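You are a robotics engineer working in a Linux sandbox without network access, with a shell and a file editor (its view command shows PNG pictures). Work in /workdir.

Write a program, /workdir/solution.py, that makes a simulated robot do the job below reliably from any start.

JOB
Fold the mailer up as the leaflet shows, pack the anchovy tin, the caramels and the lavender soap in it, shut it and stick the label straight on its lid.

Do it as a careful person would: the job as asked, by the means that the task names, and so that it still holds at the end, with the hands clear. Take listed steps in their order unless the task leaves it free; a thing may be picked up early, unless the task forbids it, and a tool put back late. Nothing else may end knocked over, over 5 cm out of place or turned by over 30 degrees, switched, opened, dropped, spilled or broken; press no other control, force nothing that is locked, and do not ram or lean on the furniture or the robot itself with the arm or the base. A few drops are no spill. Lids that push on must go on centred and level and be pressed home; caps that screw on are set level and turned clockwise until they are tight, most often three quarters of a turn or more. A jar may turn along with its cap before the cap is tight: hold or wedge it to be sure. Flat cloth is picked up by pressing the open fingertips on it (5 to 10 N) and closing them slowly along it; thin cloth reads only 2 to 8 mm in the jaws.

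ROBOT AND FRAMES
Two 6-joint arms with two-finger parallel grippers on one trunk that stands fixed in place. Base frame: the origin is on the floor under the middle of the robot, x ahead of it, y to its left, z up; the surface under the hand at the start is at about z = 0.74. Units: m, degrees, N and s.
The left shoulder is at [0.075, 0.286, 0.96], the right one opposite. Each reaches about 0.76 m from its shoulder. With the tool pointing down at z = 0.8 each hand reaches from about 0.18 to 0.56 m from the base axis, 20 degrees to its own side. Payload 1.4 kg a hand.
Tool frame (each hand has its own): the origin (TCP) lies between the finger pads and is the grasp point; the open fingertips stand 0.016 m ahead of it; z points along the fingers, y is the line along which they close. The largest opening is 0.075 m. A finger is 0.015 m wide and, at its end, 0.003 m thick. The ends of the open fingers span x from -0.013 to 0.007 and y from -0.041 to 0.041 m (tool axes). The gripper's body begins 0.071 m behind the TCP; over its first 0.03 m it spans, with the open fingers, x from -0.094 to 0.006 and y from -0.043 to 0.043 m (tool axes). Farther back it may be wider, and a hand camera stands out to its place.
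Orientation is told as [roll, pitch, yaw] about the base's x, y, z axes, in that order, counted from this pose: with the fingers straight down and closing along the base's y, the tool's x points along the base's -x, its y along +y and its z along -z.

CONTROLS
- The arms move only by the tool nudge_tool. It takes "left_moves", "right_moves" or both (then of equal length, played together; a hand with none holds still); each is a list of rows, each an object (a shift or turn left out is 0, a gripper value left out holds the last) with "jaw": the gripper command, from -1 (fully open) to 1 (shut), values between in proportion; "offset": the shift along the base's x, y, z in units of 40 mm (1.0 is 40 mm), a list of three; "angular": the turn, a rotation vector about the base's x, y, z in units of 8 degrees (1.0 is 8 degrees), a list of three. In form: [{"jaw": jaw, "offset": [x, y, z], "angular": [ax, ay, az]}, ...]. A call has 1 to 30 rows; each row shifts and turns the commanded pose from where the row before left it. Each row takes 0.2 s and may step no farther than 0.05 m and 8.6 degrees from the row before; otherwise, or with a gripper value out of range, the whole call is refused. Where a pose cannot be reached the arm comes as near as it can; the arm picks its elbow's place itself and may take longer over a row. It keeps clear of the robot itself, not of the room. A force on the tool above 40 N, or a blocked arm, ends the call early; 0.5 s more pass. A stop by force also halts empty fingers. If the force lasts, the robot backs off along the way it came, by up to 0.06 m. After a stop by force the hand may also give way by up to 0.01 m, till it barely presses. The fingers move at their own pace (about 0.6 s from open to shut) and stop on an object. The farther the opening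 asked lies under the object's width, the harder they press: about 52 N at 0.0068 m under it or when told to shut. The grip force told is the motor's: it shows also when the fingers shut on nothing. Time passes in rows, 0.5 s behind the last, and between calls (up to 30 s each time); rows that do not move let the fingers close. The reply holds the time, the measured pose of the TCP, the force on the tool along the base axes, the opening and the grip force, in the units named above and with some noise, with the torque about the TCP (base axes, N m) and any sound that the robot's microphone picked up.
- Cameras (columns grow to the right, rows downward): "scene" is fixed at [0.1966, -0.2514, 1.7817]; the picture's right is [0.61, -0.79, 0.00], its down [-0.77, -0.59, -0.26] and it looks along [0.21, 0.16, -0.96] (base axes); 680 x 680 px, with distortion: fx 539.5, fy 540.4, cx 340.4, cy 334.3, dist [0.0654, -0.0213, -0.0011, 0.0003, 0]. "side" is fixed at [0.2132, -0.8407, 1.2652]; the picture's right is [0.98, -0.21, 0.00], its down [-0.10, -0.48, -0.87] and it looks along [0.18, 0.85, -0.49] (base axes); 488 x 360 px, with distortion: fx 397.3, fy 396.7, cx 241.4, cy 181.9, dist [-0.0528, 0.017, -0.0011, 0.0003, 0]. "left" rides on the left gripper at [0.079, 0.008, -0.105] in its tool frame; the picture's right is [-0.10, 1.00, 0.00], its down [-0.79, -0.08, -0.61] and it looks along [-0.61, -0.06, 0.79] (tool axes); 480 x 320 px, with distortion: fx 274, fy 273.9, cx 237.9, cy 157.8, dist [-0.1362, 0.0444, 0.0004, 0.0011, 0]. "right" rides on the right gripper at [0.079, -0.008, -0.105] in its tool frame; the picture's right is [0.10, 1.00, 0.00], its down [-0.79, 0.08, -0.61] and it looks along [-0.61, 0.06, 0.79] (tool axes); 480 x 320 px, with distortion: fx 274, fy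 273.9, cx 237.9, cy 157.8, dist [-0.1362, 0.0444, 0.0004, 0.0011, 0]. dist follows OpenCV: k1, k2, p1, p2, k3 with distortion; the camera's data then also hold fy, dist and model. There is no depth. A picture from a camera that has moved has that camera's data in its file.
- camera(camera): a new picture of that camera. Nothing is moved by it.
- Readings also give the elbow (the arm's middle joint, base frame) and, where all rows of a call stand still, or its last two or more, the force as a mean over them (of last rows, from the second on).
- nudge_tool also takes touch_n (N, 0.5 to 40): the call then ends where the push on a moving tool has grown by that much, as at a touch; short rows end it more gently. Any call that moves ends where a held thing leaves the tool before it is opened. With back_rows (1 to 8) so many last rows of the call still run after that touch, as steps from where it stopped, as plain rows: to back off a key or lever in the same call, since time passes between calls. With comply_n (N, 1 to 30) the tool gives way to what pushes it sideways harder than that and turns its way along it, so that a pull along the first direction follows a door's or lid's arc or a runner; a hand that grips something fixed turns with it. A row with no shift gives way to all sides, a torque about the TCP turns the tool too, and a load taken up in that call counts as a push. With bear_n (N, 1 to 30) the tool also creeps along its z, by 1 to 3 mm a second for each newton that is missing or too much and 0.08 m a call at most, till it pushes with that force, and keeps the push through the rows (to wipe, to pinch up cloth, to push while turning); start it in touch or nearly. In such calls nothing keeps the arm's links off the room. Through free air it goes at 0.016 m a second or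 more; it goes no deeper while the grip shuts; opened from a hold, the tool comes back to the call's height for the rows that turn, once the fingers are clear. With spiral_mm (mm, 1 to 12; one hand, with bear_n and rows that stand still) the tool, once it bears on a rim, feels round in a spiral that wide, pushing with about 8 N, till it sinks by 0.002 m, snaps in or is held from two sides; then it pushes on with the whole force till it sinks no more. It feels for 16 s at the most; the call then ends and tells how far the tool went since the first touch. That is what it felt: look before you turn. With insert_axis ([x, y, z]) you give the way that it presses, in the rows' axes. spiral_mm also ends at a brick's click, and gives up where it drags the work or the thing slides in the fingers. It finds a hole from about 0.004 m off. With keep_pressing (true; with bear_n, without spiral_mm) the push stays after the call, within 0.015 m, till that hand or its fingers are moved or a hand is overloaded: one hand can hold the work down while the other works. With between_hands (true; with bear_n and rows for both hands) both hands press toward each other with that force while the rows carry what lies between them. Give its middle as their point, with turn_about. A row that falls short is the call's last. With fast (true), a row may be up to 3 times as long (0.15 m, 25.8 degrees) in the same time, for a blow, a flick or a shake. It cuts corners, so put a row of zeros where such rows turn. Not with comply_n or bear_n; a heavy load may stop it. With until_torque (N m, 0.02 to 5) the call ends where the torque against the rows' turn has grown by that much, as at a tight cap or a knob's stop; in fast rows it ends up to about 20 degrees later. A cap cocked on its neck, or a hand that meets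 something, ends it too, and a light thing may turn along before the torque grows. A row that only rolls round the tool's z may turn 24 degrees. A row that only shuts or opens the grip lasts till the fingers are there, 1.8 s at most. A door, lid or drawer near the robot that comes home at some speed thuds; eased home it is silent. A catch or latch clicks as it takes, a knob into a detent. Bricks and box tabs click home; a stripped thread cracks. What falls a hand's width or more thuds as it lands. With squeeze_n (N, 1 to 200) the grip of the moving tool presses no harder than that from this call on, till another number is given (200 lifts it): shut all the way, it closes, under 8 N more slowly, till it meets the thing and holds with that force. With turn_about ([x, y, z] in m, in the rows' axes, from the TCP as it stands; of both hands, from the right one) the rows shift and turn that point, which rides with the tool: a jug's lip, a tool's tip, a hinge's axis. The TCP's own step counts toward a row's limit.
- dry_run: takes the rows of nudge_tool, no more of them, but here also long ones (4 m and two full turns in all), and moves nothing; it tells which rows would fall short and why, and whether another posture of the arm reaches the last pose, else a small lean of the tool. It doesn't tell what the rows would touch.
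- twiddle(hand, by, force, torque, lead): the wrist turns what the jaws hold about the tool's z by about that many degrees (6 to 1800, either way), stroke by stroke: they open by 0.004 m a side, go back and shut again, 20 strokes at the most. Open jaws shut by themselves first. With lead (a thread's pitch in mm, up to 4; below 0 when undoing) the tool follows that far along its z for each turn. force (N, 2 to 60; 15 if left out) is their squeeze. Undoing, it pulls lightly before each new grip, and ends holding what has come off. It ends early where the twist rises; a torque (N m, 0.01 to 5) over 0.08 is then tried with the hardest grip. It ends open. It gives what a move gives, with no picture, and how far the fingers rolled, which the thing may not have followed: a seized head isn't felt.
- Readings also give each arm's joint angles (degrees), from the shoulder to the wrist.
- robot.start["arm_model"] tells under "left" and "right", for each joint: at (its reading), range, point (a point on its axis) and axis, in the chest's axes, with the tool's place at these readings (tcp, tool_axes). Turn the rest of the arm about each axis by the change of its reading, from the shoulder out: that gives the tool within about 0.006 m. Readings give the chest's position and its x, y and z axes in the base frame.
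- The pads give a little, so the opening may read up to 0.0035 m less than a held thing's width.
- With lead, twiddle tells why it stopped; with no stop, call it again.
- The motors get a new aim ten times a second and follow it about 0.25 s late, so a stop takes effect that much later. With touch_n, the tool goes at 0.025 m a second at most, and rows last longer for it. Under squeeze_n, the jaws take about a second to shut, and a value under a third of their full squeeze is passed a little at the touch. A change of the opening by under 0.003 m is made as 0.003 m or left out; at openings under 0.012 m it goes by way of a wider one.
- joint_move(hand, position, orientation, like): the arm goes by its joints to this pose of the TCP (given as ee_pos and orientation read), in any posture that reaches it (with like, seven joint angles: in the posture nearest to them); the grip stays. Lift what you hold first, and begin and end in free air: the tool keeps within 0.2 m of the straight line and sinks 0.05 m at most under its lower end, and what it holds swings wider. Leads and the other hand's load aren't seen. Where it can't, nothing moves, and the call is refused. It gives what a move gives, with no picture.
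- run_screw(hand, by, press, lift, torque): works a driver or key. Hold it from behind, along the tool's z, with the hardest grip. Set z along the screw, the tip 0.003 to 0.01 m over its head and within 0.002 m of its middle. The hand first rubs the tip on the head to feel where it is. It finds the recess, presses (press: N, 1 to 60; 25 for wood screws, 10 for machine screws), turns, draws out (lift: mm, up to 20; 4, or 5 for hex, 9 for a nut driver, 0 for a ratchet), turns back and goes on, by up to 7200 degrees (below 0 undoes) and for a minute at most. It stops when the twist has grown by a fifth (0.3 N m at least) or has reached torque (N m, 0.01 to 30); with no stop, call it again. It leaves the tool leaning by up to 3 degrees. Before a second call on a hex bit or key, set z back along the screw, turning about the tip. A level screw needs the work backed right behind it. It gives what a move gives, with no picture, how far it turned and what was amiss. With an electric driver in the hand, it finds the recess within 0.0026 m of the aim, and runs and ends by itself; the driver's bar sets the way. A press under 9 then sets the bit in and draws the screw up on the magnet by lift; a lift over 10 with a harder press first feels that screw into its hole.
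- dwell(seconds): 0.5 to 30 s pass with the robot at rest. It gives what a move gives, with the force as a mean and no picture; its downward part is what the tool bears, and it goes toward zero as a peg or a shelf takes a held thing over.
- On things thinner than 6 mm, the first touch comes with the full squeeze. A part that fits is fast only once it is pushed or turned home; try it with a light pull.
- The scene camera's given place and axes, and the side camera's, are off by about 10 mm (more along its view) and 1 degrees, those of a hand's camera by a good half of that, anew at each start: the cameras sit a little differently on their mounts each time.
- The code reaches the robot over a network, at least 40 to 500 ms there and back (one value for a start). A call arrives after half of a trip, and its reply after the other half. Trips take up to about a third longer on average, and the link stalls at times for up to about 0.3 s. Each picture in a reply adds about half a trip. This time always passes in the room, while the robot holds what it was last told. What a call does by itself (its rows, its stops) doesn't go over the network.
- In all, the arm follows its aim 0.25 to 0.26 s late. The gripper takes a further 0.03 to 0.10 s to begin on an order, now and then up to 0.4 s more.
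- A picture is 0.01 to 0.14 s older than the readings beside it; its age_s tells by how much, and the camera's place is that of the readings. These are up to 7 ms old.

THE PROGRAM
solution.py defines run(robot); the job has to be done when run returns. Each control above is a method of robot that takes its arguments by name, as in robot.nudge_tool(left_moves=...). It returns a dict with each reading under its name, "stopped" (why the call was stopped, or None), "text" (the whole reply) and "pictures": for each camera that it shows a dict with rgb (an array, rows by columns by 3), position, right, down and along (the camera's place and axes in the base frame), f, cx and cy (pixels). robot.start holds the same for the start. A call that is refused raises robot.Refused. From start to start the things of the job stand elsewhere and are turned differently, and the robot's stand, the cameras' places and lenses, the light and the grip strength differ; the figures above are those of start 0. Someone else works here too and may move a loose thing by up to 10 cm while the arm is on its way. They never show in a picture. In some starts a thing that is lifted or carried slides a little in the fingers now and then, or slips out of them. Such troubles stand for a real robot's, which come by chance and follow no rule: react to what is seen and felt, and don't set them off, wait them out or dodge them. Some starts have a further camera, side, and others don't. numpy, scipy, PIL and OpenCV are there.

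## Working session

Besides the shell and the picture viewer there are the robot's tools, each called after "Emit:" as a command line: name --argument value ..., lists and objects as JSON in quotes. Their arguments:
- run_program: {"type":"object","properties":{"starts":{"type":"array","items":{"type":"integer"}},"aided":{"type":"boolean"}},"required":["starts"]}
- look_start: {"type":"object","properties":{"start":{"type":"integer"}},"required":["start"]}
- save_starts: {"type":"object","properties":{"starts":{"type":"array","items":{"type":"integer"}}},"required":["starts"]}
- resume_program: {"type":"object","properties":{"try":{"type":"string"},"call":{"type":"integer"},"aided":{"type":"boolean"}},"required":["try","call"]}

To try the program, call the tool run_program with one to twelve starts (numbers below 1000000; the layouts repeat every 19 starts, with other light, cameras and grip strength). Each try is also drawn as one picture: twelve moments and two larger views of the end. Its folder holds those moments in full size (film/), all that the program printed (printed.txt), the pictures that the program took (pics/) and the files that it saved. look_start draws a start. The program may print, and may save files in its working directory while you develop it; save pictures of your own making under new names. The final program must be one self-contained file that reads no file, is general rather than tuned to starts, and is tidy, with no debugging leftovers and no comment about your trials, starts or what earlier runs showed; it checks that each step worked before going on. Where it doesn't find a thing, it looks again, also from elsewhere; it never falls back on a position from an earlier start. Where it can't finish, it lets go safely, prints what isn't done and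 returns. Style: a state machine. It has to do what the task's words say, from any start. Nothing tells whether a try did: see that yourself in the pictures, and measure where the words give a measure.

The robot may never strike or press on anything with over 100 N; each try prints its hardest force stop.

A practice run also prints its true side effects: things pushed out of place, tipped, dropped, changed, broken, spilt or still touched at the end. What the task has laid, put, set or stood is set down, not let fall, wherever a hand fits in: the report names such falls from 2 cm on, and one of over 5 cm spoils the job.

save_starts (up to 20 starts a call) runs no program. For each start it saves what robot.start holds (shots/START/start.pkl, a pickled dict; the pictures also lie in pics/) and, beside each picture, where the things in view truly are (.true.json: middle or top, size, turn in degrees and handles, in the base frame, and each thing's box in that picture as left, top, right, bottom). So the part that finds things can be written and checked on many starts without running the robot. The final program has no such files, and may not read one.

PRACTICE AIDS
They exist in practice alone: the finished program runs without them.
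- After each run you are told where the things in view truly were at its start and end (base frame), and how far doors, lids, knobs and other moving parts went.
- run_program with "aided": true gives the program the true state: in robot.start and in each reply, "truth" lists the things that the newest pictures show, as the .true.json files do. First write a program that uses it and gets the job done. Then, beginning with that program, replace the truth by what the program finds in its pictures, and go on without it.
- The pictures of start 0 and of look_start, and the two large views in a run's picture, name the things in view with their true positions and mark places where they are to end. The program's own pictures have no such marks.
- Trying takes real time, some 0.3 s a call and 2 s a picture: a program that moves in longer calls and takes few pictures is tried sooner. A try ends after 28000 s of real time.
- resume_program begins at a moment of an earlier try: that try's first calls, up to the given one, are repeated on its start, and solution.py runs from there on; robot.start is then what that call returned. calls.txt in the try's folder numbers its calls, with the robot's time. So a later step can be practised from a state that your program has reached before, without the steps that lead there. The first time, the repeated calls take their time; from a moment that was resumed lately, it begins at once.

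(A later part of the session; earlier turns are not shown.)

```bash
cd /workdir; wc -l src/*.py; cat solution.py; cat src/e_fold.py
```

```text
   456 src/a_motion.py
    71 src/b_mailer.py
   124 src/c_room.py
   408 src/c_sight.py
   302 src/d_base.py
   416 src/e_fold.py
   152 src/f_pack.py
   173 src/g_lid.py
   235 src/h_plan.py
   150 src/z_job.py
  2487 total
import sys; sys.path.insert(0,'/workdir/dev')
from rig2 import *
def run(robot):
    w,spy=begin(robot,'077_start5',549); drive(w,most=1)


# ---------------------------------------------------------------- folding

def pad(R, facing, opening=0.075):
    """The inner corner of that fingertip whose pad faces the given way."""
    return SPINE - np.array([0, opening / 2, 0]) * np.sign(R[:, 1] @ facing)


def behind_edge(T, edge, R, tip, depth):
    """The tool pose in which a finger lies against an edge of the panel T and reaches behind it."""
    along = R[:, 2] - max(0.0, R[:, 2] @ T[:3, 2]) * T[:3, 2]
    return tip_at(place(T, edge) + depth * unit(along), R, tip)


FLANK = np.array([-0.016, 0, 0.004])  # a point on the fingers' slanting edge
PALM = np.array([0.005, 0, -0.071])  # the edge of the gripper's body, between the fingers


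class Folder(Worker):
    """The moves that fold the mailer up. The hand that is named works; the other holds."""

    def __init__(self, hands):
        super().__init__(hands)
        self.locked, self.folds, self.holder = set(), {}, None

    def hold(self, hand, x, y, R, force=20.0, height=0.1, raised=0.0):
        """Press the mailer down with the shut fingers, at a spot that may be raised by so much till then."""
        self.approach(hand, tip_at([x, y, 0.015 + raised], R), height, SHUT)
        self.holder = hand
        self.go(hand, tip_at([x, y, CARD], R), step=0.005, push=-3 * UP)
        self.press(hand, -force * UP)

    def hold_strip(self, hand):
        self.hold(hand, -0.008, SIDE[hand] * 0.142, sided(hand, 30, 4, -33), 22)

    def let_go(self, hand, height=0.1):
        """Ease the push, and draw the fingers back along their length."""
        self.press(hand, -2 * UP)
        here = self.hands[hand].pose
        back = -here[:3, 2] / max(0.5, -here[2, 2])
        self.hands.go(hand, shifted(here, 0.012 * UP), step=0.006)
        self.hands.go(hand, shifted(here, 0.012 * UP + (height - 0.012) * back))

    def reach_edge(self, hand, edge, inward, R, force):
        """Set an open finger on the table beside a flat panel and push its pad against the cut edge.

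        Gives the height at which the fingertip reads there.
        """
        arm = self.hands[hand]
        arm.contact = tip = pad(R, inward)
        for down in (3.0, 4.5, 6.0):
            self.go(hand, tip_at(edge - 0.011 * inward + 0.008 * UP, R, tip), step=0.008, rest=1, free=True)
            self.go(hand, tip_at(edge - 0.008 * inward, R, tip), step=0.003, push=-3 * UP, rest=1)
            ground = np.clip(place(arm.pose, tip)[2] - TABLE, -0.004, 0.005)
            self.trace("down", hand, tip)
            self.go(hand, tip_at(edge + ground * UP, R, tip), step=0.002, push=(2 + down / 2) * inward - down * UP)
            self.press(hand, force * inward - down * UP)
            self.trace("edge", hand, tip)
            if place(arm.pose, tip)[2] - TABLE < ground + 0.0006:
                break
            self.press(hand, -1.0 * UP)
        self.press(hand, force * inward + 0.5 * UP)
        return ground

    def swing(self, hand, crease, goal, station, force=0.0, most=10.0, step=6.0, gain=150.0, rows=3):
        """Turn a crease to an angle; station(angle) gives the pose, the way the panel moves and a further push.

        The push that the crease needs is found on the way, from how far the fingertip trails, and is given
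        back; None tells that the finger has slipped off the edge against which it pushed.
        """
        arm, start = self.hands[hand], self.angles[crease]
        marks = np.linspace(start, goal, int(abs(goal - start) / step) + 2)
        for last, mark in zip(marks, marks[1:]):
            poses, normals, pushes = zip(*[station(a) for a in np.linspace(last, mark, rows + 1)[1:]])
            self.angles[crease] = mark
            for _ in range(3):
                self.follow({hand: poses}, pushes={hand: [p + force * n for p, n in zip(pushes, normals)]})
                miss = (place(arm.goal, arm.contact) - place(arm.pose, arm.contact)) @ self.box[:3, :3]
                self.trace(f"swing {mark:.0f} force {force:.1f}", hand, arm.contact)
                if length(pushes[-1]) > 5 and miss @ unit(pushes[-1]) < -0.022:
                    return None
                lag = miss @ normals[-1]
                spent, force = force >= most, np.clip(force + gain * lag, 0.0, most)
                if lag < 0.006 or spent or not gain:
                    break
                poses, normals, pushes = poses[-1:] * 2, normals[-1:] * 2, pushes[-1:] * 2
        return force

    def set_crease(self, hand, crease, station, force, seconds=8.0):
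        """Hold a fold till it has set, and ease it back to where it will rest."""
        fold = self.folds[crease] = self.angles[crease]
        self.hands.call("dwell", seconds=seconds)
        self.trace("held", hand, self.hands[hand].contact)
        rest = 0.62 * (fold - 5)
        angles = np.linspace(fold, rest - 4, int((fold - rest) / 6) + 2)[1:]
        poses, normals, _ = zip(*[station(a) for a in angles])
        self.angles[crease] = rest
        self.follow({hand: poses}, pushes={hand: [n * force * max(0.0, (a - rest) / (fold - rest) - 0.3) for a, n in zip(angles, normals)]})

    def pry(self, hand, crease, station, lift, step):
        """Lift a flat panel by the grip of a pad on its cut edge, so far that it stays a little raised."""
        self.swing(hand, crease, step / 2, station, 0.5, gain=0, rows=4)
        if self.swing(hand, crease, lift, station, 1.5, most=3, step=step, gain=50, rows=4) is not None:
            self.hands.call("dwell", seconds=3)
            self.swing(hand, crease, 10, station, 0.0, gain=0, step=2 * step, rows=5)

    def leave(self, hand, away, distance=0.04):
        """Move off a panel, and back along the fingers."""
        arm = self.hands[hand]
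        off = shifted(arm.goal, self.box[:3, :3] @ away)
        self.hands.go(hand, off, shifted(off, -distance * off[:3, 2]), step=0.015)
        arm.contact = TIP

    # ------------------------------------------------------------ front and back

    def crease_walls(self, hand):
        """Crease the back wall by lifting all that lies before it, and the front wall on the way down."""
        s, helper = SIDE[hand], OTHER[hand]
        edge, ground = np.array([-0.1208, s * 0.036, 0.0]), 0.0

        def lifted(a):
            return inverse(folded({"back": a})["back"])

        def prying(a):
            T, R = lifted(a), sided(hand, -97, 5, -15)
            return tip_at(place(T, edge) + ground * UP, R, pad(R, AHEAD)), T[:3, 2], 8 * T[:3, 0]

        def resting(a):
            T, R = lifted(a), sided(hand, -92, 24, -24)
            return behind_edge(T, edge, R, pad(R, AHEAD), 0.018), T[:3, 2], T[:3, 0] * np.interp(a, [20, 50], [2.5, 0])

        def on_floor(a):
            return tip_at(place(lifted(a), [0.015, -s * 0.02, CARD + 0.001]), sided(helper, np.interp(a, [10, 35], [-20, -65]), 0, -32))

        bent = self.angles["back"]
        self.approach(hand, shifted(prying(0)[0] if bent < 3 else resting(bent)[0], [-0.012 - 0.0003 * bent, 0, 0.03]), 0.06, OPEN)
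        self.hold(helper, 0.092, -s * 0.02, sided(helper, -72, -5, -40), 20, 0.08, 0.0008 * bent * (self.sight.root == "floor"))
        self.sight.root = "back"
        for lift in (38, 42, 44):
            if self.angles["back"] < 3:
                ground = self.reach_edge(hand, edge, AHEAD, prying(0)[0][:3, :3], 8)
                self.pry(hand, "back", prying, lift, 7)
                self.leave(hand, -0.012 * AHEAD, 0.0)
                self.check({("back",): (0, 24)})
        self.expect(self.angles["back"] > 5, "the front edge of the blank didn't come up")
        first = self.angles["back"] = max(self.angles["back"] - 1, 7)
        self.go(hand, shifted(resting(first)[0], [-0.02, 0, 0]), step=0.01, rest=1, free=True)
        self.hands[hand].contact = pad(resting(first)[0][:3, :3], AHEAD)
        self.go(hand, resting(first)[0], step=0.004, push=resting(first)[2])
        self.press(helper, -14 * UP)
        force = self.swing(hand, "back", 72, resting, 1.0, most=3, step=8, gain=50, rows=4)
        self.set_crease(hand, "back", resting, force, 6)

        rest = self.angles["back"]
        self.let_go(helper, 0.06)
        self.go(helper, shifted(on_floor(rest), 0.02 * UP), on_floor(rest), step=0.015, rest=1)
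        down = np.linspace(rest, 7, 12)
        self.follow({helper: [on_floor(a) for a in down], hand: [resting(a - 1)[0] for a in down]})
        self.trace("tipped", hand, self.hands[hand].contact)
        self.sight.root, self.angles["front"] = "floor", 20.0
        station = self.front_station(hand, 0.036, 3.0, 0.075)
        pose, normal, push = station(20)
        self.follow({helper: line(on_floor(7), on_floor(0), 0.0012), hand: [pose] * 5}, pushes={helper: -22 * UP, hand: push + 2 * normal})
        self.trace("pressed", hand, self.hands[hand].contact)
        self.swing(hand, "front", 40, station, 2.5, most=8, step=5, gain=150)
        self.press(helper, -15 * UP)
        force = self.swing(hand, "front", 70, station, 2.5, most=5, step=8, gain=100)
        self.set_crease(hand, "front", station, force, 5)
        self.leave(hand, -0.008 * AHEAD, 0.03)
        self.let_go(helper, 0.08)

    @staticmethod
    def front_station(hand, y, along, opening):
        def station(a):
            T = folded({"front": a})["front"]
            R = sided(hand, np.interp(a, [70, 150], [-92, -102]), np.interp(a, [60, 110, 150], [24, 12, 17]), -22)
            edge = [np.interp(a, [110, 150], [-0.1208, -0.114]), SIDE[hand] * y, 0]
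            return behind_edge(T, edge, R, pad(R, AHEAD, opening), 0.015), T[:3, 2], T[:3, 0] * np.interp(a, [25, 55], [along, 0])
        return station

    def overfold_front(self, hand, fold):
        """Push the front wall far over, so that it springs back to upright."""
        helper, station = OTHER[hand], self.front_station(hand, 0.06, 1.5, 0.04)
        self.hold(helper, 0.018, SIDE[helper] * 0.083, sided(helper, 90, 5, -40), 18)
        self.approach(hand, shifted(station(self.angles["front"])[0], [-0.012, 0, 0]), 0.09, jaws_at(0.04))
        self.hands[hand].contact = pad(station(0)[0][:3, :3], AHEAD, 0.04)
        force = self.swing(hand, "front", fold, station, 1.0, most=5, step=10, gain=100)
        self.set_crease(hand, "front", station, force)
        self.leave(hand, -0.012 * AHEAD)
        self.let_go(helper, 0.08)

    def overfold_back(self, hand, fold):
        """Push the back wall over by a wing of the lid, and farther on by the foot of the lid."""
        s, helper = SIDE[hand], OTHER[hand]

        def station(a):
            T = folded({**self.angles, "back": a})["lid"]
            R = sided(hand, 30, np.interp(a, [45, 80], [16, 3]), np.interp(a, [60, 110], [-58, -45]))
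            return behind_edge(T, [0.185, s * 0.14, 0], R, SPINE, np.interp(a, [35, 60, 102, 130], [0.016, 0.025, 0.03, 0.08])), T[:3, 2], np.zeros(3)

        if fold < 110:
            self.hold(helper, -0.025, -s * 0.045, sided(helper, -90, 16, -28), 15)
        else:
            self.hold_strip(helper)
        self.approach(hand, shifted(station(self.angles["back"] - 6)[0], s * 0.045 * LEFT), 0.05, SHUT)
        self.go(hand, station(self.angles["back"] - 6)[0], step=0.015, rest=1, free=True)
        self.trace("behind", hand, SPINE)
        self.hands[hand].contact = SPINE
        force = self.swing(hand, "back", fold, station, 0.5, most=5, step=8, gain=80)
        self.set_crease(hand, "back", station, force)
        self.go(hand, tip_at(place(station(self.angles["back"] - 6)[0], TIP) + s * 0.05 * LEFT, sided(hand, 30, 16, -50)))
        self.hands[hand].contact = TIP
        self.let_go(helper, 0.08)

    # ------------------------------------------------------------ ears

    def fold_ear(self, hand, end, fold):
        """Push an ear round low down, where the push hardly moves its wall."""
        s, ear, helper = SIDE[hand], f"{hand} {end} ear", OTHER[hand]
        x, swings = {"front": (-0.075, [(58, 20, -13), (60, 16, -18), (50, 16, -17)]),
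                     "back": (0.075, [(40, -12, -30), (52, 12, -31), (62, 20, -29)])}[end]

        def station(a):
            T = folded({**self.angles, ear: a})[ear]
            R = sided(hand, *[np.interp(a, [0, 70, 145], k) for k in zip(*swings)])
            return tip_at(place(T, [x, s * 0.138, -0.005]), R), T[:3, 2], np.zeros(3)

        self.hold_strip(helper)
        self.approach(hand, shifted(station(self.angles[ear] - 18)[0], [0, 0.04 * s, 0.02]), 0.05, SHUT)
        self.go(hand, station(self.angles[ear] - 18)[0], step=0.012, rest=1, free=True)
        force = self.swing(hand, ear, fold, station, 0.7, most=3, step=10, gain=80)
        self.set_crease(hand, ear, station, min(force, 1.2))
        self.leave(hand, -0.012 * station(self.angles[ear])[1], 0.08)
        self.let_go(helper)

    # ------------------------------------------------------------ sides

    def bend_side(self, hand, outer, roll):
        """Take a side strip to be bent so; gives the pose of its inner wall."""
        self.angles.update({hand + " outer": outer, hand + " top": roll / 2, hand + " inner": roll / 2})
        return folded(self.angles)[hand + " inner"]

    def strip_end(self, hand):
        """How high the end of a side strip stands."""
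        return place(folded(self.angles)[hand + " inner"], [0, SIDE[hand] * 0.227, 0])[2]

    def pry_side(self, hand):
        """Lift the end of a flat strip by its cut edge, far enough for it to stay a little raised."""
        s, ground = SIDE[hand], 0.0
        edge, inward, R = np.array([-0.014, s * 0.227, 0.0]), -s * LEFT, sided(hand, 4, 21, -5)

        def prying(a):
            end = place(self.bend_side(hand, 1, 2 * a), edge)
            chord = unit(np.array([edge[0], s * 0.0983, 0]) - end)
            return tip_at(end + ground * UP, R, pad(R, inward)), s * np.cross(chord, AHEAD), chord * np.interp(a, [15, 25], [9, 7])

        self.approach(hand, shifted(prying(0)[0], -0.012 * inward + 0.03 * UP), 0.06, OPEN)
        ground = self.reach_edge(hand, edge, inward, R, 9)
        self.angles[hand + " inner"] = 0.0
        self.pry(hand, hand + " inner", prying, 22, 4.5)
        self.leave(hand, -0.015 * inward, 0.0)
        self.check({(hand + " top", hand + " inner"): (0, 22)})

    def raise_side(self, hand):
        """Get a finger under the raised end of a strip, pinch it, and crease its outer wall."""
        s, arm, helper = SIDE[hand], self.hands[hand], OTHER[hand]
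        edge, inward, opening = np.array([-0.005, s * 0.227, 0.0]), -s * LEFT, 0.05

        def under(k):
            T = self.bend_side(hand, outer + k * (18 - outer), roll + k * (24 - roll))
            R = sided(hand, 0, 15, np.interp(k, [0, 1], [-32, -42]))
            depth = min(0.03, (place(T, edge)[2] - 0.003) / -R[2, 2])
            return behind_edge(T, edge, R, pad(R, inward, opening), depth), T[:3, 2], -s * T[:3, 1]

        def pinched(*bends):
            T = self.bend_side(hand, *bends)
            return tip_at(place(T, [-0.002, s * 0.197, CARD / 2]), T[:3, :3] @ rx(-s * 90) @ aim(0, 20, 0))

        self.hold(helper, 0.025, -s * 0.032, sided(helper, -99, 22, -27), 24)
        for _ in range(3):
            if self.strip_end(hand) < 0.011:
                self.pry_side(hand)
        self.expect(self.strip_end(hand) >= 0.011, f"the end of the {hand} strip didn't come up")
        outer, roll = self.angles[hand + " outer"], self.angles[hand + " top"] + self.angles[hand + " inner"]
        first = under(0)[0]
        if length(place(self.box @ first, TIP) - arm.tip) > 0.07:
            self.approach(hand, shifted(first, -0.025 * inward + 0.02 * UP), 0.06, jaws_at(opening))
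        self.go(hand, shifted(first, -0.025 * inward + 0.002 * UP), step=0.01, jaw=jaws_at(opening), rest=1, free=True)
        arm.contact = pad(first[:3, :3], inward, opening)
        self.go(hand, first, step=0.005, push=1.5 * inward)
        self.trace("under", hand, arm.contact)
        for k in (0.33, 0.66, 1.0):
            pose, normal, push = under(k)
            self.go(hand, pose, step=0.006, push=push + 1.2 * normal)
        arm.contact = TIP
        self.go(hand, pinched(25, 27), step=0.004, jaw=SHUT, squeeze_n=20, rest=4)
        self.trace(f"pinched {arm.opening}", hand)
        for stops in (np.linspace((25, 27), (55, 16), 8), np.linspace((55, 16), (86, 8), 8)):
            self.follow({hand: [pinched(*a) for a in stops[1:]]}, pushes={hand: 1.5 * inward})
        self.hands.call("dwell", seconds=6)
        self.trace("held", hand)
        self.follow({hand: [pinched(*a) for a in np.linspace((86, 8), (50, 16), 8)[1:]]})
        self.hands.grip(hand, jaws_at(0.03), squeeze_n=200)
        self.leave(hand, np.zeros(3), 0.05)
        self.let_go(helper)

    def draw_ears(self, hand, twist):
        """Lay the fingers across the top edges of the ears and draw them to the middle: that pulls their walls upright.

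        Walls that lean out put their ears in the way of the sides, and walls that lean in rub on them, so the last
        stroke eases them back from their stops. The hand stays, and holds the mailer down by the ears.
        """
        s, R = SIDE[hand], rz(-SIDE[hand] * twist) @ sided(hand, 90, 0, -46)
        # For each stroke: the push, and its stops as the place ahead and up, the opening and the roll toward the back.
        strokes = [(8, [(-0.046, 0.063, 0.0, 0), (-0.029, 0.059, 0.0, 0)]),
                   (18, [(0.006, 0.065, 0.074, 2), (0.001, 0.058, 0.046, 5), (0.001, 0.057, 0.046, -2)])]

        def over(x, z, _, roll):
            return tip_at([x, s * 0.101, z], ry(roll) @ R, FLANK)

        for force, stops in strokes[int(self.angles["front"] > 87):]:
            above, jaw = shifted(over(*stops[0]), 0.012 * UP), jaws_at(stops[0][2])
            if self.hands[hand].contact is FLANK:
                self.go(hand, frame(0.012 * UP) @ inverse(self.box) @ self.hands[hand].goal, step=0.004)
                self.go(hand, above, step=0.01, jaw=jaw, rest=2, free=True)
            else:
                self.approach(hand, above, 0.10, jaw)
            self.hands[hand].contact, self.holder = FLANK, hand
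            self.go(hand, over(*stops[0]), step=0.004, push=-2 * UP)
            self.press(hand, -0.7 * force * UP)
            for last, stop in zip(stops, stops[1:]):
                path = np.linspace(last, stop, 11 if last is stops[0] else 3)[1:]
                self.follow({hand: [over(*k) for k in path]}, {hand: jaws_at(path[:, 2])}, {hand: -force * UP}, rest=2)
                self.trace("drawn", hand, FLANK)
        self.angles.update(front=89.0, back=89.0)

    @staticmethod
    def on_side(hand, x, twist):
        """The pose in which the shut fingers lie on top of a finished side."""
        return tip_at([x, SIDE[hand] * 0.092, 0.067], rz(-SIDE[hand] * twist) @ sided(hand, 90, 0, -43), FLANK)

    def press_side(self, hand, twist, force=25.0, x=-0.004):
        self.approach(hand, shifted(self.on_side(hand, x, twist), 0.013 * UP), 0.10, SHUT)
        self.hands[hand].contact, self.holder = FLANK, hand
        self.go(hand, self.on_side(hand, x, twist), step=0.004, push=-2 * UP)
        self.press(hand, -force * UP, 10)
        self.trace("home", hand, FLANK)

    def lift_off(self, hand):
        """Take the fingers off the top of a side."""
        self.press(hand, -2 * UP, 4)
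        self.hands.go(hand, shifted(self.hands[hand].goal, 0.03 * UP), step=0.008)
        self.hands[hand].contact = TIP

    def roll_side(self, hand, twist):
        """One open finger turns the inner wall over and down while the other backs the outer wall; then they pinch the side."""
        s, helper = SIDE[hand], OTHER[hand]
        # For each stop: the place of each fingertip outward and up (mm), the push outward and up (N), their place ahead and their lean.
        stops = [[172, 64, 211, 25, 0, 0, -8, 24], [150, 76, 189, 37, -0.7, 0.3, -8, 24], [122, 85, 161, 46, -1.2, 0.1, -8, 24],
                 [92, 85, 131, 46, -2.2, -1.2, -8, 24], [85, 76, 118, 44, -3, -6, -8, 24], [81, 66, 108, 42, -4, -10, -8, 24],
                 [77, 55, 103, 38, -3, -10, -8, 26], [74, 43, 103, 34, -1, -6, -6, 28], [75, 31, 103, 30, 0, -3, 4, 34]]

        def station(stop):
            lead, trail = np.array([[stop[6], s * stop[0], stop[1]], [stop[6], s * stop[2], stop[3]]]) / 1000
            R = rx(-s * np.degrees(np.arctan2(stop[1] - stop[3], stop[2] - stop[0]))) @ aim(0, stop[7], 0)
            return tip_at((lead + trail) / 2, R), jaws_at(min(0.075, length(lead - trail))), [0, s * stop[4], stop[5]]

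        if helper in self.locked:
            self.press_side(helper, twist, 20)
        else:
            self.draw_ears(helper, twist)
            self.lift_off(helper)
            self.hold_strip(helper)
        first = station(stops[0])[0]
        self.approach(hand, shifted(first, [0, s * 0.035, 0.02]), 0.05, OPEN)
        self.go(hand, first, rest=1, free=True)
        self.hands.heard = ""
        for last, stop in zip(stops, stops[1:]):
            poses, jaws, pushes = zip(*[station(k) for k in np.linspace(last, stop, 5)[1:]])
            self.follow({hand: poses}, {hand: jaws}, {hand: pushes}, squeeze_n=200)
            self.trace(f"rolled {stop[:4]} {self.hands[hand].opening}", hand)
        self.bend_side(hand, 90, 180)
        self.lock_side(hand)
        self.hands.grip(hand, jaws_at(0.03), squeeze_n=200)
        self.go(hand, station(stops[6])[0], station(stops[3])[0], station(stops[2])[0], step=0.012, jaw=jaws_at(0.04))
        self.lift_off(helper)
        if hand not in self.locked:
            self.angles.update({hand + " outer": 52.0, hand + " top": 34.0, hand + " inner": 70.0})

    def lock_side(self, hand):
        """Tilt the hand that pinches a side till its palm presses on the top, and the tabs click into their slots."""
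        arm, over = self.hands[hand], tip_at([-0.028, SIDE[hand] * 0.094, 0.081], aim(0, 48, 0), PALM)
        self.go(hand, shifted(over, -SIDE[hand] * 0.01 * LEFT), step=0.004, jaw=jaws_at(0.038), push=-UP)
        arm.contact = PALM
        self.go(hand, over, step=0.002, jaw=SHUT, squeeze_n=30, rest=6)
        self.trace(f"pinched {arm.opening}", hand, PALM)
        inward = -SIDE[hand] * LEFT
        self.go(hand, shifted(over, -0.005 * UP), step=0.002, push=-6 * UP + inward, rest=2, jaw=jaws_at(0.016), squeeze_n=200)
        self.trace(f"pressed 0 {self.hands[hand].opening}", hand, PALM)
        rolled = tip_at(place(over, PALM) - 0.008 * UP, rx(SIDE[hand] * 7) @ over[:3, :3], PALM)
        for force in (10, 16, 22, 28, 33, 36):
            self.go(hand, rolled, step=0.002, push=force * (0.1 * inward - UP), rest=4)
            self.trace(f"pressed {force} {self.hands[hand].opening} {self.hands[hand].force}", hand, PALM)
            if "click" in self.hands.heard and force > 20:
                break
        if "click" in self.hands.heard:
            self.lock(hand)
        self.press(hand, -2 * UP, 6)
        self.hands[hand].contact = TIP

    def lock(self, side):
        """A side that is locked holds its ears and the front and back walls square."""
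        self.locked.add(side)
        self.square |= {"front", "back"} | {f"{side} {part}" for part in ("outer", "top", "inner", "front ear", "back ear")}
        self.angles.update(dict.fromkeys(self.square, 90.0))
```

```bash
cd /workdir; cat src/z_job.py; cat src/d_base.py
```

```text
# ---------------------------------------------------------------- the job

# A step: whether it is done, its moves, the choices of arguments for them, and how far creases may be folded afterwards.
Step = namedtuple("Step", "name done moves ways ranges")
ATTEMPTS, MISHAPS = 5, 30
# For each kind of crease: its first and its greatest fold, the angle to which it should spring back, and the least that will do.
FOLDS = {"back": (150, 160, 86, 74), "front": (152, 160, 86, 74), "ear": (142, 158, 86, 66), "wing": (155, 165, 92, 74),
         "tuck": (105, 125, 55, 38)}


class Job(Planner):
    """The state machine. Each state is a method that gives the next state."""

    def __init__(self, hands):
        super().__init__(hands)
        self.step, self.way, self.attempts, self.mishaps, self.surveyed = None, None, Counter(), 0, False

    def further(self, crease):
        """How far to fold a crease for it to spring back as it should."""
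        first, most, aim, _ = FOLDS[crease.split()[-1]]
        last = self.folds.get(crease, 0.0)
        return first if last < first else min(last + max(aim - self.angles[crease], 0.0) / 0.55, most)

    def stays(self, crease, short):
        """Whether a crease is no more than so many degrees short of its angle, or will do and can't be folded farther."""
        _, most, aim, least = FOLDS[crease.split()[-1]]
        return self.angles[crease] > (least if self.folds.get(crease, 0.0) >= most else aim - short)

    def agenda(self):
        """The steps in their order."""
        a, further, stays, sides = self.angles, self.further, self.stays, ("right", "left")
        begun = bool(self.locked) or max(a[c] for c in CREASES if "ear" in c) > 30
        back = {("back",): (20, 116), ("lid",): (-16, 24), **{(h + " wing",): (-8, 32) for h in HANDS},
                **{(h + " back ear",): (-24, 12) for h in HANDS}}
        steps = [Step("crease the front and back walls", min(a["front"], a["back"]) > 24, "crease_walls", [(h,) for h in sides],
                      {("back",): (0, 72), ("front",): (0, 72)}),
                 Step("raise the back wall", a["back"] > 43, "overfold_back", [(h, 105) for h in HANDS], back),
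                 Step("stand the back wall up", begun or stays("back", 5), "overfold_back", [(h, further("back")) for h in HANDS], back),
                 Step("stand the front wall up", begun or stays("front", 5), "overfold_front", [(h, further("front")) for h in sides],
                      {("front",): (20, 116), **{(h + " front ear",): (-24, 12) for h in HANDS}})]
        for hand, end in (("right", "front"), ("left", "front"), ("right", "back"), ("left", "back")):
            ear = f"{hand} {end} ear"
            steps.append(Step(f"fold the {ear} in", a[hand + " outer"] > 35 or stays(ear, 11), "fold_ear",
                              [(hand, end, further(ear))], {(ear,): (-20, 120)}))
        for hand in sides:
            bends = {(hand + " outer",): (0, 96), (hand + " top", hand + " inner"): (0, 30)}
            steps.append(Step(f"raise the {hand} side", a[hand + " outer"] > 35, "raise_side", [(hand,)], bends))
            steps.append(Step(f"roll the {hand} side in", hand in self.locked, "roll_side", [(hand, twist) for twist in (8, 15)],
                              {(hand + " outer",): (0, 96), (hand + " top",): (0, 92), (hand + " inner",): (0, 116),
                               ("front",): (68, 96), ("back",): (68, 96)}))
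        steps += [Step(f"pack the {name}", name in self.stowed, "pack", [(name,)], {}) for name in GOODS]
        for hand in sides:
            wing = hand + " wing"
            steps.append(Step(f"fold the {wing} in", a["lid"] > 60 or stays(wing, 11), "fold_wing", [(hand, further(wing))],
                              {("lid",): (-20, 28), (wing,): (0, 120)}))
        steps.append(Step("crease the tuck flap", a["lid"] > 60 or stays("tuck", 10), "crease_tuck", [(further("tuck"),)],
                          {("lid",): (-20, 28), ("tuck",): (0, 100)}))
        steps.append(Step("shut the lid", a["lid"] > 85, "shut_lid", [(110,)], {("lid",): (0, 96)}))
        steps.append(Step("stick the label on", self.labelled, "stick_label", [self.label_grip()], {}))
        return steps

    def withdraw(self, hand):
        """Ease any push, let go of the card, and draw back; a load stays in the jaws."""
        arm = self.hands[hand]
        if hand in self.loads and self.hands.carrying and not self.holding(self.carried):
            self.release(hand, 0.075)
        self.hands.ease(hand)
        if hand not in self.loads and arm.opening > 0.0015:
            self.hands.grip(hand, jaws_at(min(arm.opening + 0.02, 0.075)), squeeze_n=200)
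        arm.contact, router = TIP, self.router(hand)
        if arm.tip[2] < TABLE + 0.14:
            ways = [shifted(arm.goal, 0.07 * unit(way)) for way in (-arm.goal[:3, 2], UP - arm.goal[:3, 2], UP, arm.points[0] - arm.tip)]
            self.hands.go(hand, max(ways, key=lambda T: router.room(line(arm.goal, T, 0.01)).sum()), step=0.012)

    # ------------------------------------------------------------ states

    def surveying(self):
        self.survey()
        self.surveyed = True
        return "choosing"

    def choosing(self):
        self.step = next((step for step in self.agenda() if not step.done), None)
        if self.step is None:
            return "finishing"
        self.attempts[self.step.name] += 1
        return "arranging" if self.attempts[self.step.name] <= ATTEMPTS else "finishing"

    def arranging(self):
        enough = LEAST * max(1, self.attempts[self.step.name]) if self.way else np.inf
        self.way = self.arrange([step for step in self.agenda() if not step.done], enough)
        return "working"

    def working(self):
        self.trace(f"== {self.step.name} {self.way}")
        getattr(self, self.step.moves)(*self.way)
        return "checking"

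    def checking(self):
        for hand in HANDS:
            self.park(hand)
        self.expect(self.check(self.step.ranges, 0.005), "the mailer can't be seen")
        if self.step.moves == "roll_side" and self.attempts[self.step.name] > 1 and self.angles[self.way[0] + " outer"] > 82:
            self.lock(self.way[0])
        return "choosing"

    def recovering(self):
        """Get the hands clear, and find out how things stand."""
        self.mishaps += 1
        if self.mishaps > MISHAPS:
            return "finishing"
        if not self.surveyed:
            return "surveying"
        for move in (self.withdraw, self.park):
            for hand in sorted(HANDS, key=lambda h: h == self.holder):
                with suppress(Trouble):
                    move(hand)
        if not self.reassess(self.step.ranges):
            self.seek(["mailer"])
        loose = [name for name in GOODS if name not in self.stowed and not (self.hands.carrying and name == self.carried)]
        lost = [thing for thing in ["feeder"] * (not self.peeled) + loose if not self.locate(thing, 0.003)]
        if lost:
            self.seek(lost)
        return "choosing"

    def finishing(self):
        for hand in HANDS:
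            with suppress(Trouble, self.hands.robot.Refused):
                self.rise(hand, 0.1)
                self.park(hand) if self.surveyed else self.stand_aside(hand)
        left = [step.name for step in self.agenda() if not step.done] if self.surveyed else ["find the things"]
        print("Not done: " + "; ".join(left) if left else "The mailer is folded, packed, shut and labelled.")

    def advance(self, state):
        """Go through one state. Gives the next, or None at the end."""
        try:
            return getattr(self, state)()
        except (Trouble, self.hands.robot.Refused) as trouble:
            print(f"While {state}: {trouble}")
            if isinstance(trouble, Moved) and self.step:
                self.attempts[self.step.name] -= 0.75
            return "recovering"


def run(robot):
    job, state = Job(Hands(robot)), "surveying"
    while state:
        state = job.advance(state)


# ---------------------------------------------------------------- looking and getting about

AHEAD, LEFT = np.array([1.0, 0.0, 0.0]), np.array([0.0, 1.0, 0.0])
SPINE = np.array([0.007, 0.0, 0.016])  # the end of the fingers' straight edge
AREAS = {"mailer": (0.18, 0.62, -0.3, 0.38), "feeder": (0.25, 0.8, -0.65, 0.2), "leaflet": (0.5, 0.95, -0.4, 0.5),
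         **{name: (0.15, 0.8, -0.62, 0.68) for name in GOODS}}
YAWS = {"mailer": np.arange(0, 360, 6), "feeder": np.arange(-70, 71, 10), "leaflet": np.arange(-32, 33, 4),
        **{name: np.arange(0, 180, 15) for name in GOODS}}


class Moved(Trouble):
    """A thing is no longer where the hand set out for."""


def jaws_at(opening):
    return 1 - 2 * opening / 0.075


def sided(hand, yaw, ahead, leftward):
    """Tool axes as given for work on the left side, mirrored for the right."""
    return aim(SIDE[hand] * yaw, ahead, SIDE[hand] * leftward)


def agreement(marks, name):
    """How many marks of a thing or a panel the pictures should show, and the share of them that they do."""
    agreed = [ok for *owners, ok in marks if name in owners]
    return len(agreed), sum(agreed) / max(len(agreed), 1)


class Worker:
    """Looks at the things and moves the hands among them. Poses called local are in the mailer's frame."""

    def __init__(self, hands):
        self.hands, self.sight = hands, Sight(hands)
        self.angles, self.square = dict.fromkeys(CREASES, 0.0), set()
        self.loads, self.edges, self.views, self.marks = {}, [], [], []

    @property
    def box(self):
        return self.sight.pose("mailer")

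    def expect(self, condition, otherwise):
        if not condition:
            raise Trouble(otherwise)

    def trace(self, text, hand=None, tip=TIP):
        pass

    # ------------------------------------------------------------ looking

    def take_views(self, cameras=None):
        """New pictures; a hand that presses on something is bent, and takes none."""
        self.views = [self.sight.view(c) for c in cameras or self.sight.cameras if c not in HANDS or length(self.hands[c].push) < 5]

    def tell_creases(self):
        self.sight.state[STATE["creases"]] = np.radians([self.angles[c] for c in CREASES])

    def fit(self, things, slack):
        """Fit to the newest pictures; slack holds the creases that are in more doubt than usual."""
        self.tell_creases()
        return self.sight.fit(self.views, things, [0.5 if c in self.square else slack.get(c, 2.0 if self.angles[c] else 0.7) for c in CREASES])

    def search(self, thing, near=False):
        """Search the newest pictures for a thing: near its last place, or all over."""
        area, yaws, height = AREAS.get(thing), YAWS.get(thing), TABLE
        if near:
            x, y, height = self.sight.pose(thing)[:3, 3]
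            area = (x - 0.14, x + 0.14, y - 0.14, y + 0.14)
            yaws = heading(self.sight.pose(thing)) + np.arange(-60, 61, 6) if thing in ("mailer", "label") else yaws
        self.tell_creases()
        pose, match = self.sight.find(self.views, thing, area, yaws, height)
        self.trace(f"search {thing} {match:.2f}")
        return pose if match > (0.2 if thing == "leaflet" else 0.45) else None

    def locate(self, thing, stirred=0.0, slack={}, anywhere=False):
        """Measure a thing in the newest pictures, where it may have shifted by so much.

        Gives the share of its edges that agree, or 0 if it wasn't seen.
        """
        sight, tries = self.sight, []
        for searching in (False, True):
            kept, known = (sight.state.copy(), sight.doubt.copy(), dict(sight.heights)), thing in sight.heights
            pose = self.search(thing, known and not anywhere) if searching else sight.pose(thing) if known else None
            if pose is not None:
                shift = 0.012 if searching else stirred
                sight.suppose(thing, pose, shift, shift * (300 if thing == "mailer" else 700))
                state, doubt, marks = self.fit([thing], slack)
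                count, share = agreement(marks, thing)
                self.trace(f"locate {thing} {count} {share:.2f}")
                if count >= 8:
                    tries.append((share - 0.1 * searching, pose, state, doubt, marks))
            sight.state, sight.doubt, sight.heights = kept
            if tries and tries[-1][0] > 0.72:
                break
        share, pose, state, doubt, self.marks = max(tries, key=lambda t: t[0], default=(0,) * 5)
        if share < 0.45:
            return 0.0
        sight.heights[thing] = pose[2, 3]
        sight.accept(state, doubt)
        if thing == "mailer":
            for crease, angle in zip(CREASES, np.degrees(state[STATE["creases"]])):
                if crease not in self.square and (self.angles[crease] or crease in slack):
                    self.angles[crease] = angle
        return share

    def look(self, stirred=0.003, slack={}, cameras=None):
        """Look at the mailer. Tells whether it was seen."""
        self.take_views(cameras)
        return self.locate("mailer", stirred, slack)

    def measure(self, creases, low, high):
        """Find in the newest pictures how far some creases, which bend alike, are folded."""
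        self.tell_creases()
        step, expected = 4.0 / len(creases), self.angles[creases[0]]
        angles = np.arange(low, high + 1.0, step) + 1e-3
        best = angles[(self.sight.scan(self.views, creases, angles, step, creases[0]) - 0.04 * abs(angles - expected)).argmax()]
        new, old = self.sight.scan(self.views, creases, [best, expected], step, "floor")
        self.trace(f"scan {creases[0]} {expected:.0f} {best:.0f} {new - old:.0f}")
        if new - old > 0.05 * abs(best - expected):
            self.angles.update(dict.fromkeys(creases, best))

    def check(self, ranges, stirred=0.003):
        """Look at the mailer after work on some creases; ranges tells for each group how far it may be folded now."""
        self.take_views()
        return self.assess(ranges, stirred)

    def assess(self, ranges, stirred):
        """Measure the creases that were worked on, and any other whose panel isn't where it should be."""
        ranges = {group: span for group, span in ranges.items() if group[0] not in self.square}
        worked = [crease for group in ranges for crease in group]
        seen = self.locate("mailer", stirred, dict.fromkeys(worked, 6.0))
        for group, span in ranges.items():
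            self.measure(group, *span)
        seen = self.locate("mailer", 0.001 if seen else stirred, dict.fromkeys(worked, 2.5))
        counts = {c: agreement(self.marks, c) for c in CREASES if seen and c not in worked and c not in self.square
                  and not ("ear" in c and self.angles[c.split()[0] + " outer"] > 35)}
        strays = [crease for crease, (count, share) in counts.items() if count >= 10 and share < 0.45]
        for crease in strays:
            self.measure((crease,), -20 * ("ear" in crease), 116)
        return self.locate("mailer", 0.001, dict.fromkeys(strays, 2.5)) if strays else seen

    def reassess(self, ranges):
        """Look at the mailer after a mishap: till its sides are up, it may lie on its floor or on its back."""
        sight, outcomes = self.sight, []
        self.take_views()
        for root in ("floor", "back") if 3 < max(self.angles["back"], 90 * (("back",) in ranges)) else ("floor",):
            kept = sight.state.copy(), sight.doubt.copy(), dict(self.angles)
            sight.root = root
            outcomes.append((self.assess(ranges, 0.008) + 0.03 * (root == "floor"), root, sight.state, sight.doubt, self.angles))
            sight.state, sight.doubt, self.angles = kept
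            if outcomes[0][0] > 0.85:
                break
        share, sight.root, state, doubt, self.angles = max(outcomes, key=lambda outcome: outcome[0])
        sight.accept(state, doubt)
        return share > 0.4

    # ------------------------------------------------------------ getting about

    def solid(self, thing):
        """A slab that covers a thing other than the mailer."""
        pose = self.sight.pose(thing)
        if thing == "feeder":
            return Slab(pose, np.vstack([FEEDER, LABEL]), FEEDER_TOP + 0.002)
        if thing == "leaflet":
            return Slab(pose @ LEAFLET @ frame(-0.05 * UP), rectangle(0.3, 0.425) + [0.148, 0], 0.05)
        return Slab(pose, rectangle(*GOODS[thing]["size"][:2]), GOODS[thing]["size"][2])

    def solids(self, *but):
        return [self.solid(thing) for thing in self.sight.heights if thing not in ("mailer", "label") + but]

    def panels(self):
        """The local pose of each panel."""
        poses = folded(self.angles)
        return {name: inverse(poses[self.sight.root]) @ poses[name] for name in PANELS}

    def outline(self):
        """Local points along the edges of the panels."""
        panels = self.panels()
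        return np.vstack([place(panels[p.name], np.vstack([p.corners, p.marks[1::3, :3]])) for p in PARTS if p.thing == "mailer"])

    def router(self, hand, jaw=None, but=()):
        opening = self.hands[hand].opening if jaw is None else 0.075 * (1 - jaw) / 2
        raised = [Slab(self.box @ T, PANELS[name][3], CARD) for name, T in self.panels().items() if abs(T[2, 2] - 1) + abs(T[2, 3]) > 0.003]
        return Router(self.hands, hand, raised + self.solids(*but), opening, self.loads.get(hand))

    def rise(self, hand, height):
        """Lift a hand to a height: straight up, or where its arm is stretched, toward the shoulder."""
        arm = self.hands[hand]
        lift, inward = TABLE + height - place(arm.goal, TIP)[2], unit((arm.points[0] - arm.goal[:3, 3]) * [1, 1, 0])
        if lift > 0.002:
            ends = [shifted(arm.goal, lift * (UP + share * inward)) for share in (0, 0.3, 0.7)]
            self.hands.go(hand, max(ends, key=lambda T: min(arm.slack(arm.posture(T)), 0.0)))

    def travel(self, hand, pose, height, jaw=None):
        """To a pose, by way of a height over the table."""
        self.rise(hand, min(height, 0.1))
        self.hands.anchor(hand)
        router, fall = self.router(hand, jaw), max(0.0, TABLE + height - place(pose, TIP)[2])
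        ways = [way * fall * share for share in (1, 0.5) for way in (UP, UP / 2 + pose[:3, 2] / min(2 * pose[2, 2], -1), pose[:3, 2] / min(pose[2, 2], -0.5))]
        above = max((shifted(pose, way) for way in ways), key=lambda T: min(0.012, router.room(line(pose, T, 0.02)).min()))
        self.trace(f"room {hand[0]} {router.room(line(pose, above, 0.02) + [pose]).min() * 1e3:.0f}")
        self.hands.go(hand, *router.route(above), pose, jaw=jaw, rest=1, free=True)

    def reach(self, hand, local, height, jaw=None):
        self.travel(hand, self.box @ local, height, jaw)

    def approach(self, hand, local, height, jaw=None):
        """Travel to a local pose, and make sure there that the mailer has stayed."""
        aimed = self.box @ local
        self.reach(hand, local, height, jaw)
        seen = self.look(cameras=["scene", *HANDS]) or self.look(0.01)
        if not seen or length((self.box @ local - aimed)[:3, 3]) > 0.012:
            raise Moved("the mailer has moved")
        if length(gap(self.box @ local, self.hands[hand].goal)[:3]) > 0.0015:
            self.go(hand, local, step=0.004, rest=1, free=True)

    def park(self, hand):
        """Wait beside the mailer, with the camera on it."""
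        x, y = self.box[:2, 3]
        pose = tip_at([max(x - 0.07, 0.29), y + SIDE[hand] * 0.25, TABLE + 0.16], sided(hand, -25, 8, -14))
        if length(gap(pose, self.hands[hand].goal)) > 0.04:
            self.travel(hand, pose, 0.12)

    def go(self, hand, *poses, push=None, **options):
        """Straight lines through local poses, with a local push."""
        self.hands.go(hand, *[self.box @ T for T in poses], push=None if push is None else self.box[:3, :3] @ push, **options)

    def follow(self, paths, jaws=None, pushes={}, **options):
        """Paths of local poses, with local pushes."""
        self.hands.follow({h: [self.box @ T for T in path] for h, path in paths.items()}, jaws,
                          pushes={h: np.asarray(p) @ self.box[:3, :3].T for h, p in pushes.items()}, **options)

    def press(self, hand, push, rows=3):
        self.hands.press(hand, self.box[:3, :3] @ push, rows)

    def take_along(self, hands, shifts):
        """Move a thing on which these hands press over the table, by a stack of ever greater shifts, and lift off it."""
        arms = {h: self.hands[h] for h in hands}
        paths = {h: shifts @ tip_at(place(arm.pose, arm.contact), arm.goal[:3, :3], arm.contact) for h, arm in arms.items()}
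        drags = {h: 2 * unit(np.gradient(place(paths[h], arm.contact), axis=0) + 1e-9) for h, arm in arms.items()}
        self.hands.follow(paths, pushes={h: drags[h] - 4 * UP for h in arms}, rest=2)
        for _ in range(4):
            lags = [(place(arm.goal, arm.contact) - place(arm.pose, arm.contact)) * [1, 1, 0] for arm in arms.values()]
            self.trace(f"lags {np.array(lags)[:, :2].ravel() * 1e3}")
            if max(map(length, lags)) < 0.003:
                break
            for arm, lag in zip(arms.values(), lags):
                arm.push = 2 * lag / max(length(lag), 0.004) - 4 * UP
            self.hands.send({h: [arm.correct()] * 3 for h, arm in arms.items()})
        self.hands.follow({h: [arm.goal] * 2 for h, arm in arms.items()}, pushes=dict.fromkeys(arms, -3 * UP))
        self.hands.follow({h: line(arm.goal, shifted(arm.goal, 0.025 * UP), 0.008) for h, arm in arms.items()})
        for arm in arms.values():
            arm.contact = TIP

    # ------------------------------------------------------------ the survey

    def stand_aside(self, hand, x=0.28, y=0.5):
        pose = tip_at([x, SIDE[hand] * y, TABLE + 0.23], sided(hand, 0, 0, 0))
        self.hands.anchor(hand)
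        jaw = None if hand in self.loads else OPEN
        self.hands.go(hand, *self.router(hand, jaw).route(pose), jaw=jaw, rest=1, free=True)

    def calibrate(self, hand):
        """Look at the blank from many sides, which tells the errors of the arm and of its camera."""
        views, mount = [], self.sight.view(hand).mount
        for swing in ((0, 0, 0), (-40, 22, 5), (-95, 8, -12), (-55, -6, -38), (0, 25, -20), (35, 8, -48), (85, 0, -35), (50, -10, -15)):
            R, router = sided(hand, *swing), self.router(hand, OPEN)
            ray = R @ unit([-0.42, 0, 1])
            target = place(self.box, [0.05, 0, 0])
            poses = [tip_at(target + shift - far * ray, R, mount[:3, 3]) for far in (0.3, 0.35)
                     for shift in np.array([(x, SIDE[hand] * y, 0) for y in (0, 0.06, 0.12) for x in (0, -0.05, 0.05, -0.1)])]
            poses = [T for T, room in zip(poses, router.room(poses)) if room > 0.025 and place(T, TIP)[2] > TABLE + 0.115]
            if poses:
                self.hands.go(hand, *router.route(poses[0]), rest=1, free=True)
                self.look(cameras=[hand], stirred=0.0001)
                views += self.views
        self.expect(len(views) > 3, f"the {hand} hand can't look at the blank")
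        self.sight.find_fingertips(hand, views)

    def seek(self, things):
        """Find things, from one place after another till all are found."""
        for x, y in ((0.28, 0.5), (0.26, 0.34), (0.24, 0.57), (0.37, 0.24)):
            for hand in sorted(HANDS, key=lambda h: -SIDE[h] * self.hands[h].tip[1]):
                self.stand_aside(hand, x, y)
            self.take_views()
            self.edges = max(self.edges, self.sight.table_edges(self.views[0]), key=len)
            if "leaflet" in things and self.search("leaflet") is not None:
                self.sight.suppose("leaflet", self.search("leaflet"))
            things = [t for t in things if not (t in self.sight.heights if t == "leaflet" else self.locate(t, 0.004, anywhere=True))]
            if not things:
                return
        self.expect(things == ["leaflet"], f"not found: {', '.join(things)}")

    def survey(self):
        self.hands.limber()
        self.seek(["mailer"])
        for hand in HANDS:
            self.calibrate(hand)
            self.stand_aside(hand)
        self.seek(["mailer", "feeder", "leaflet", *GOODS])
```

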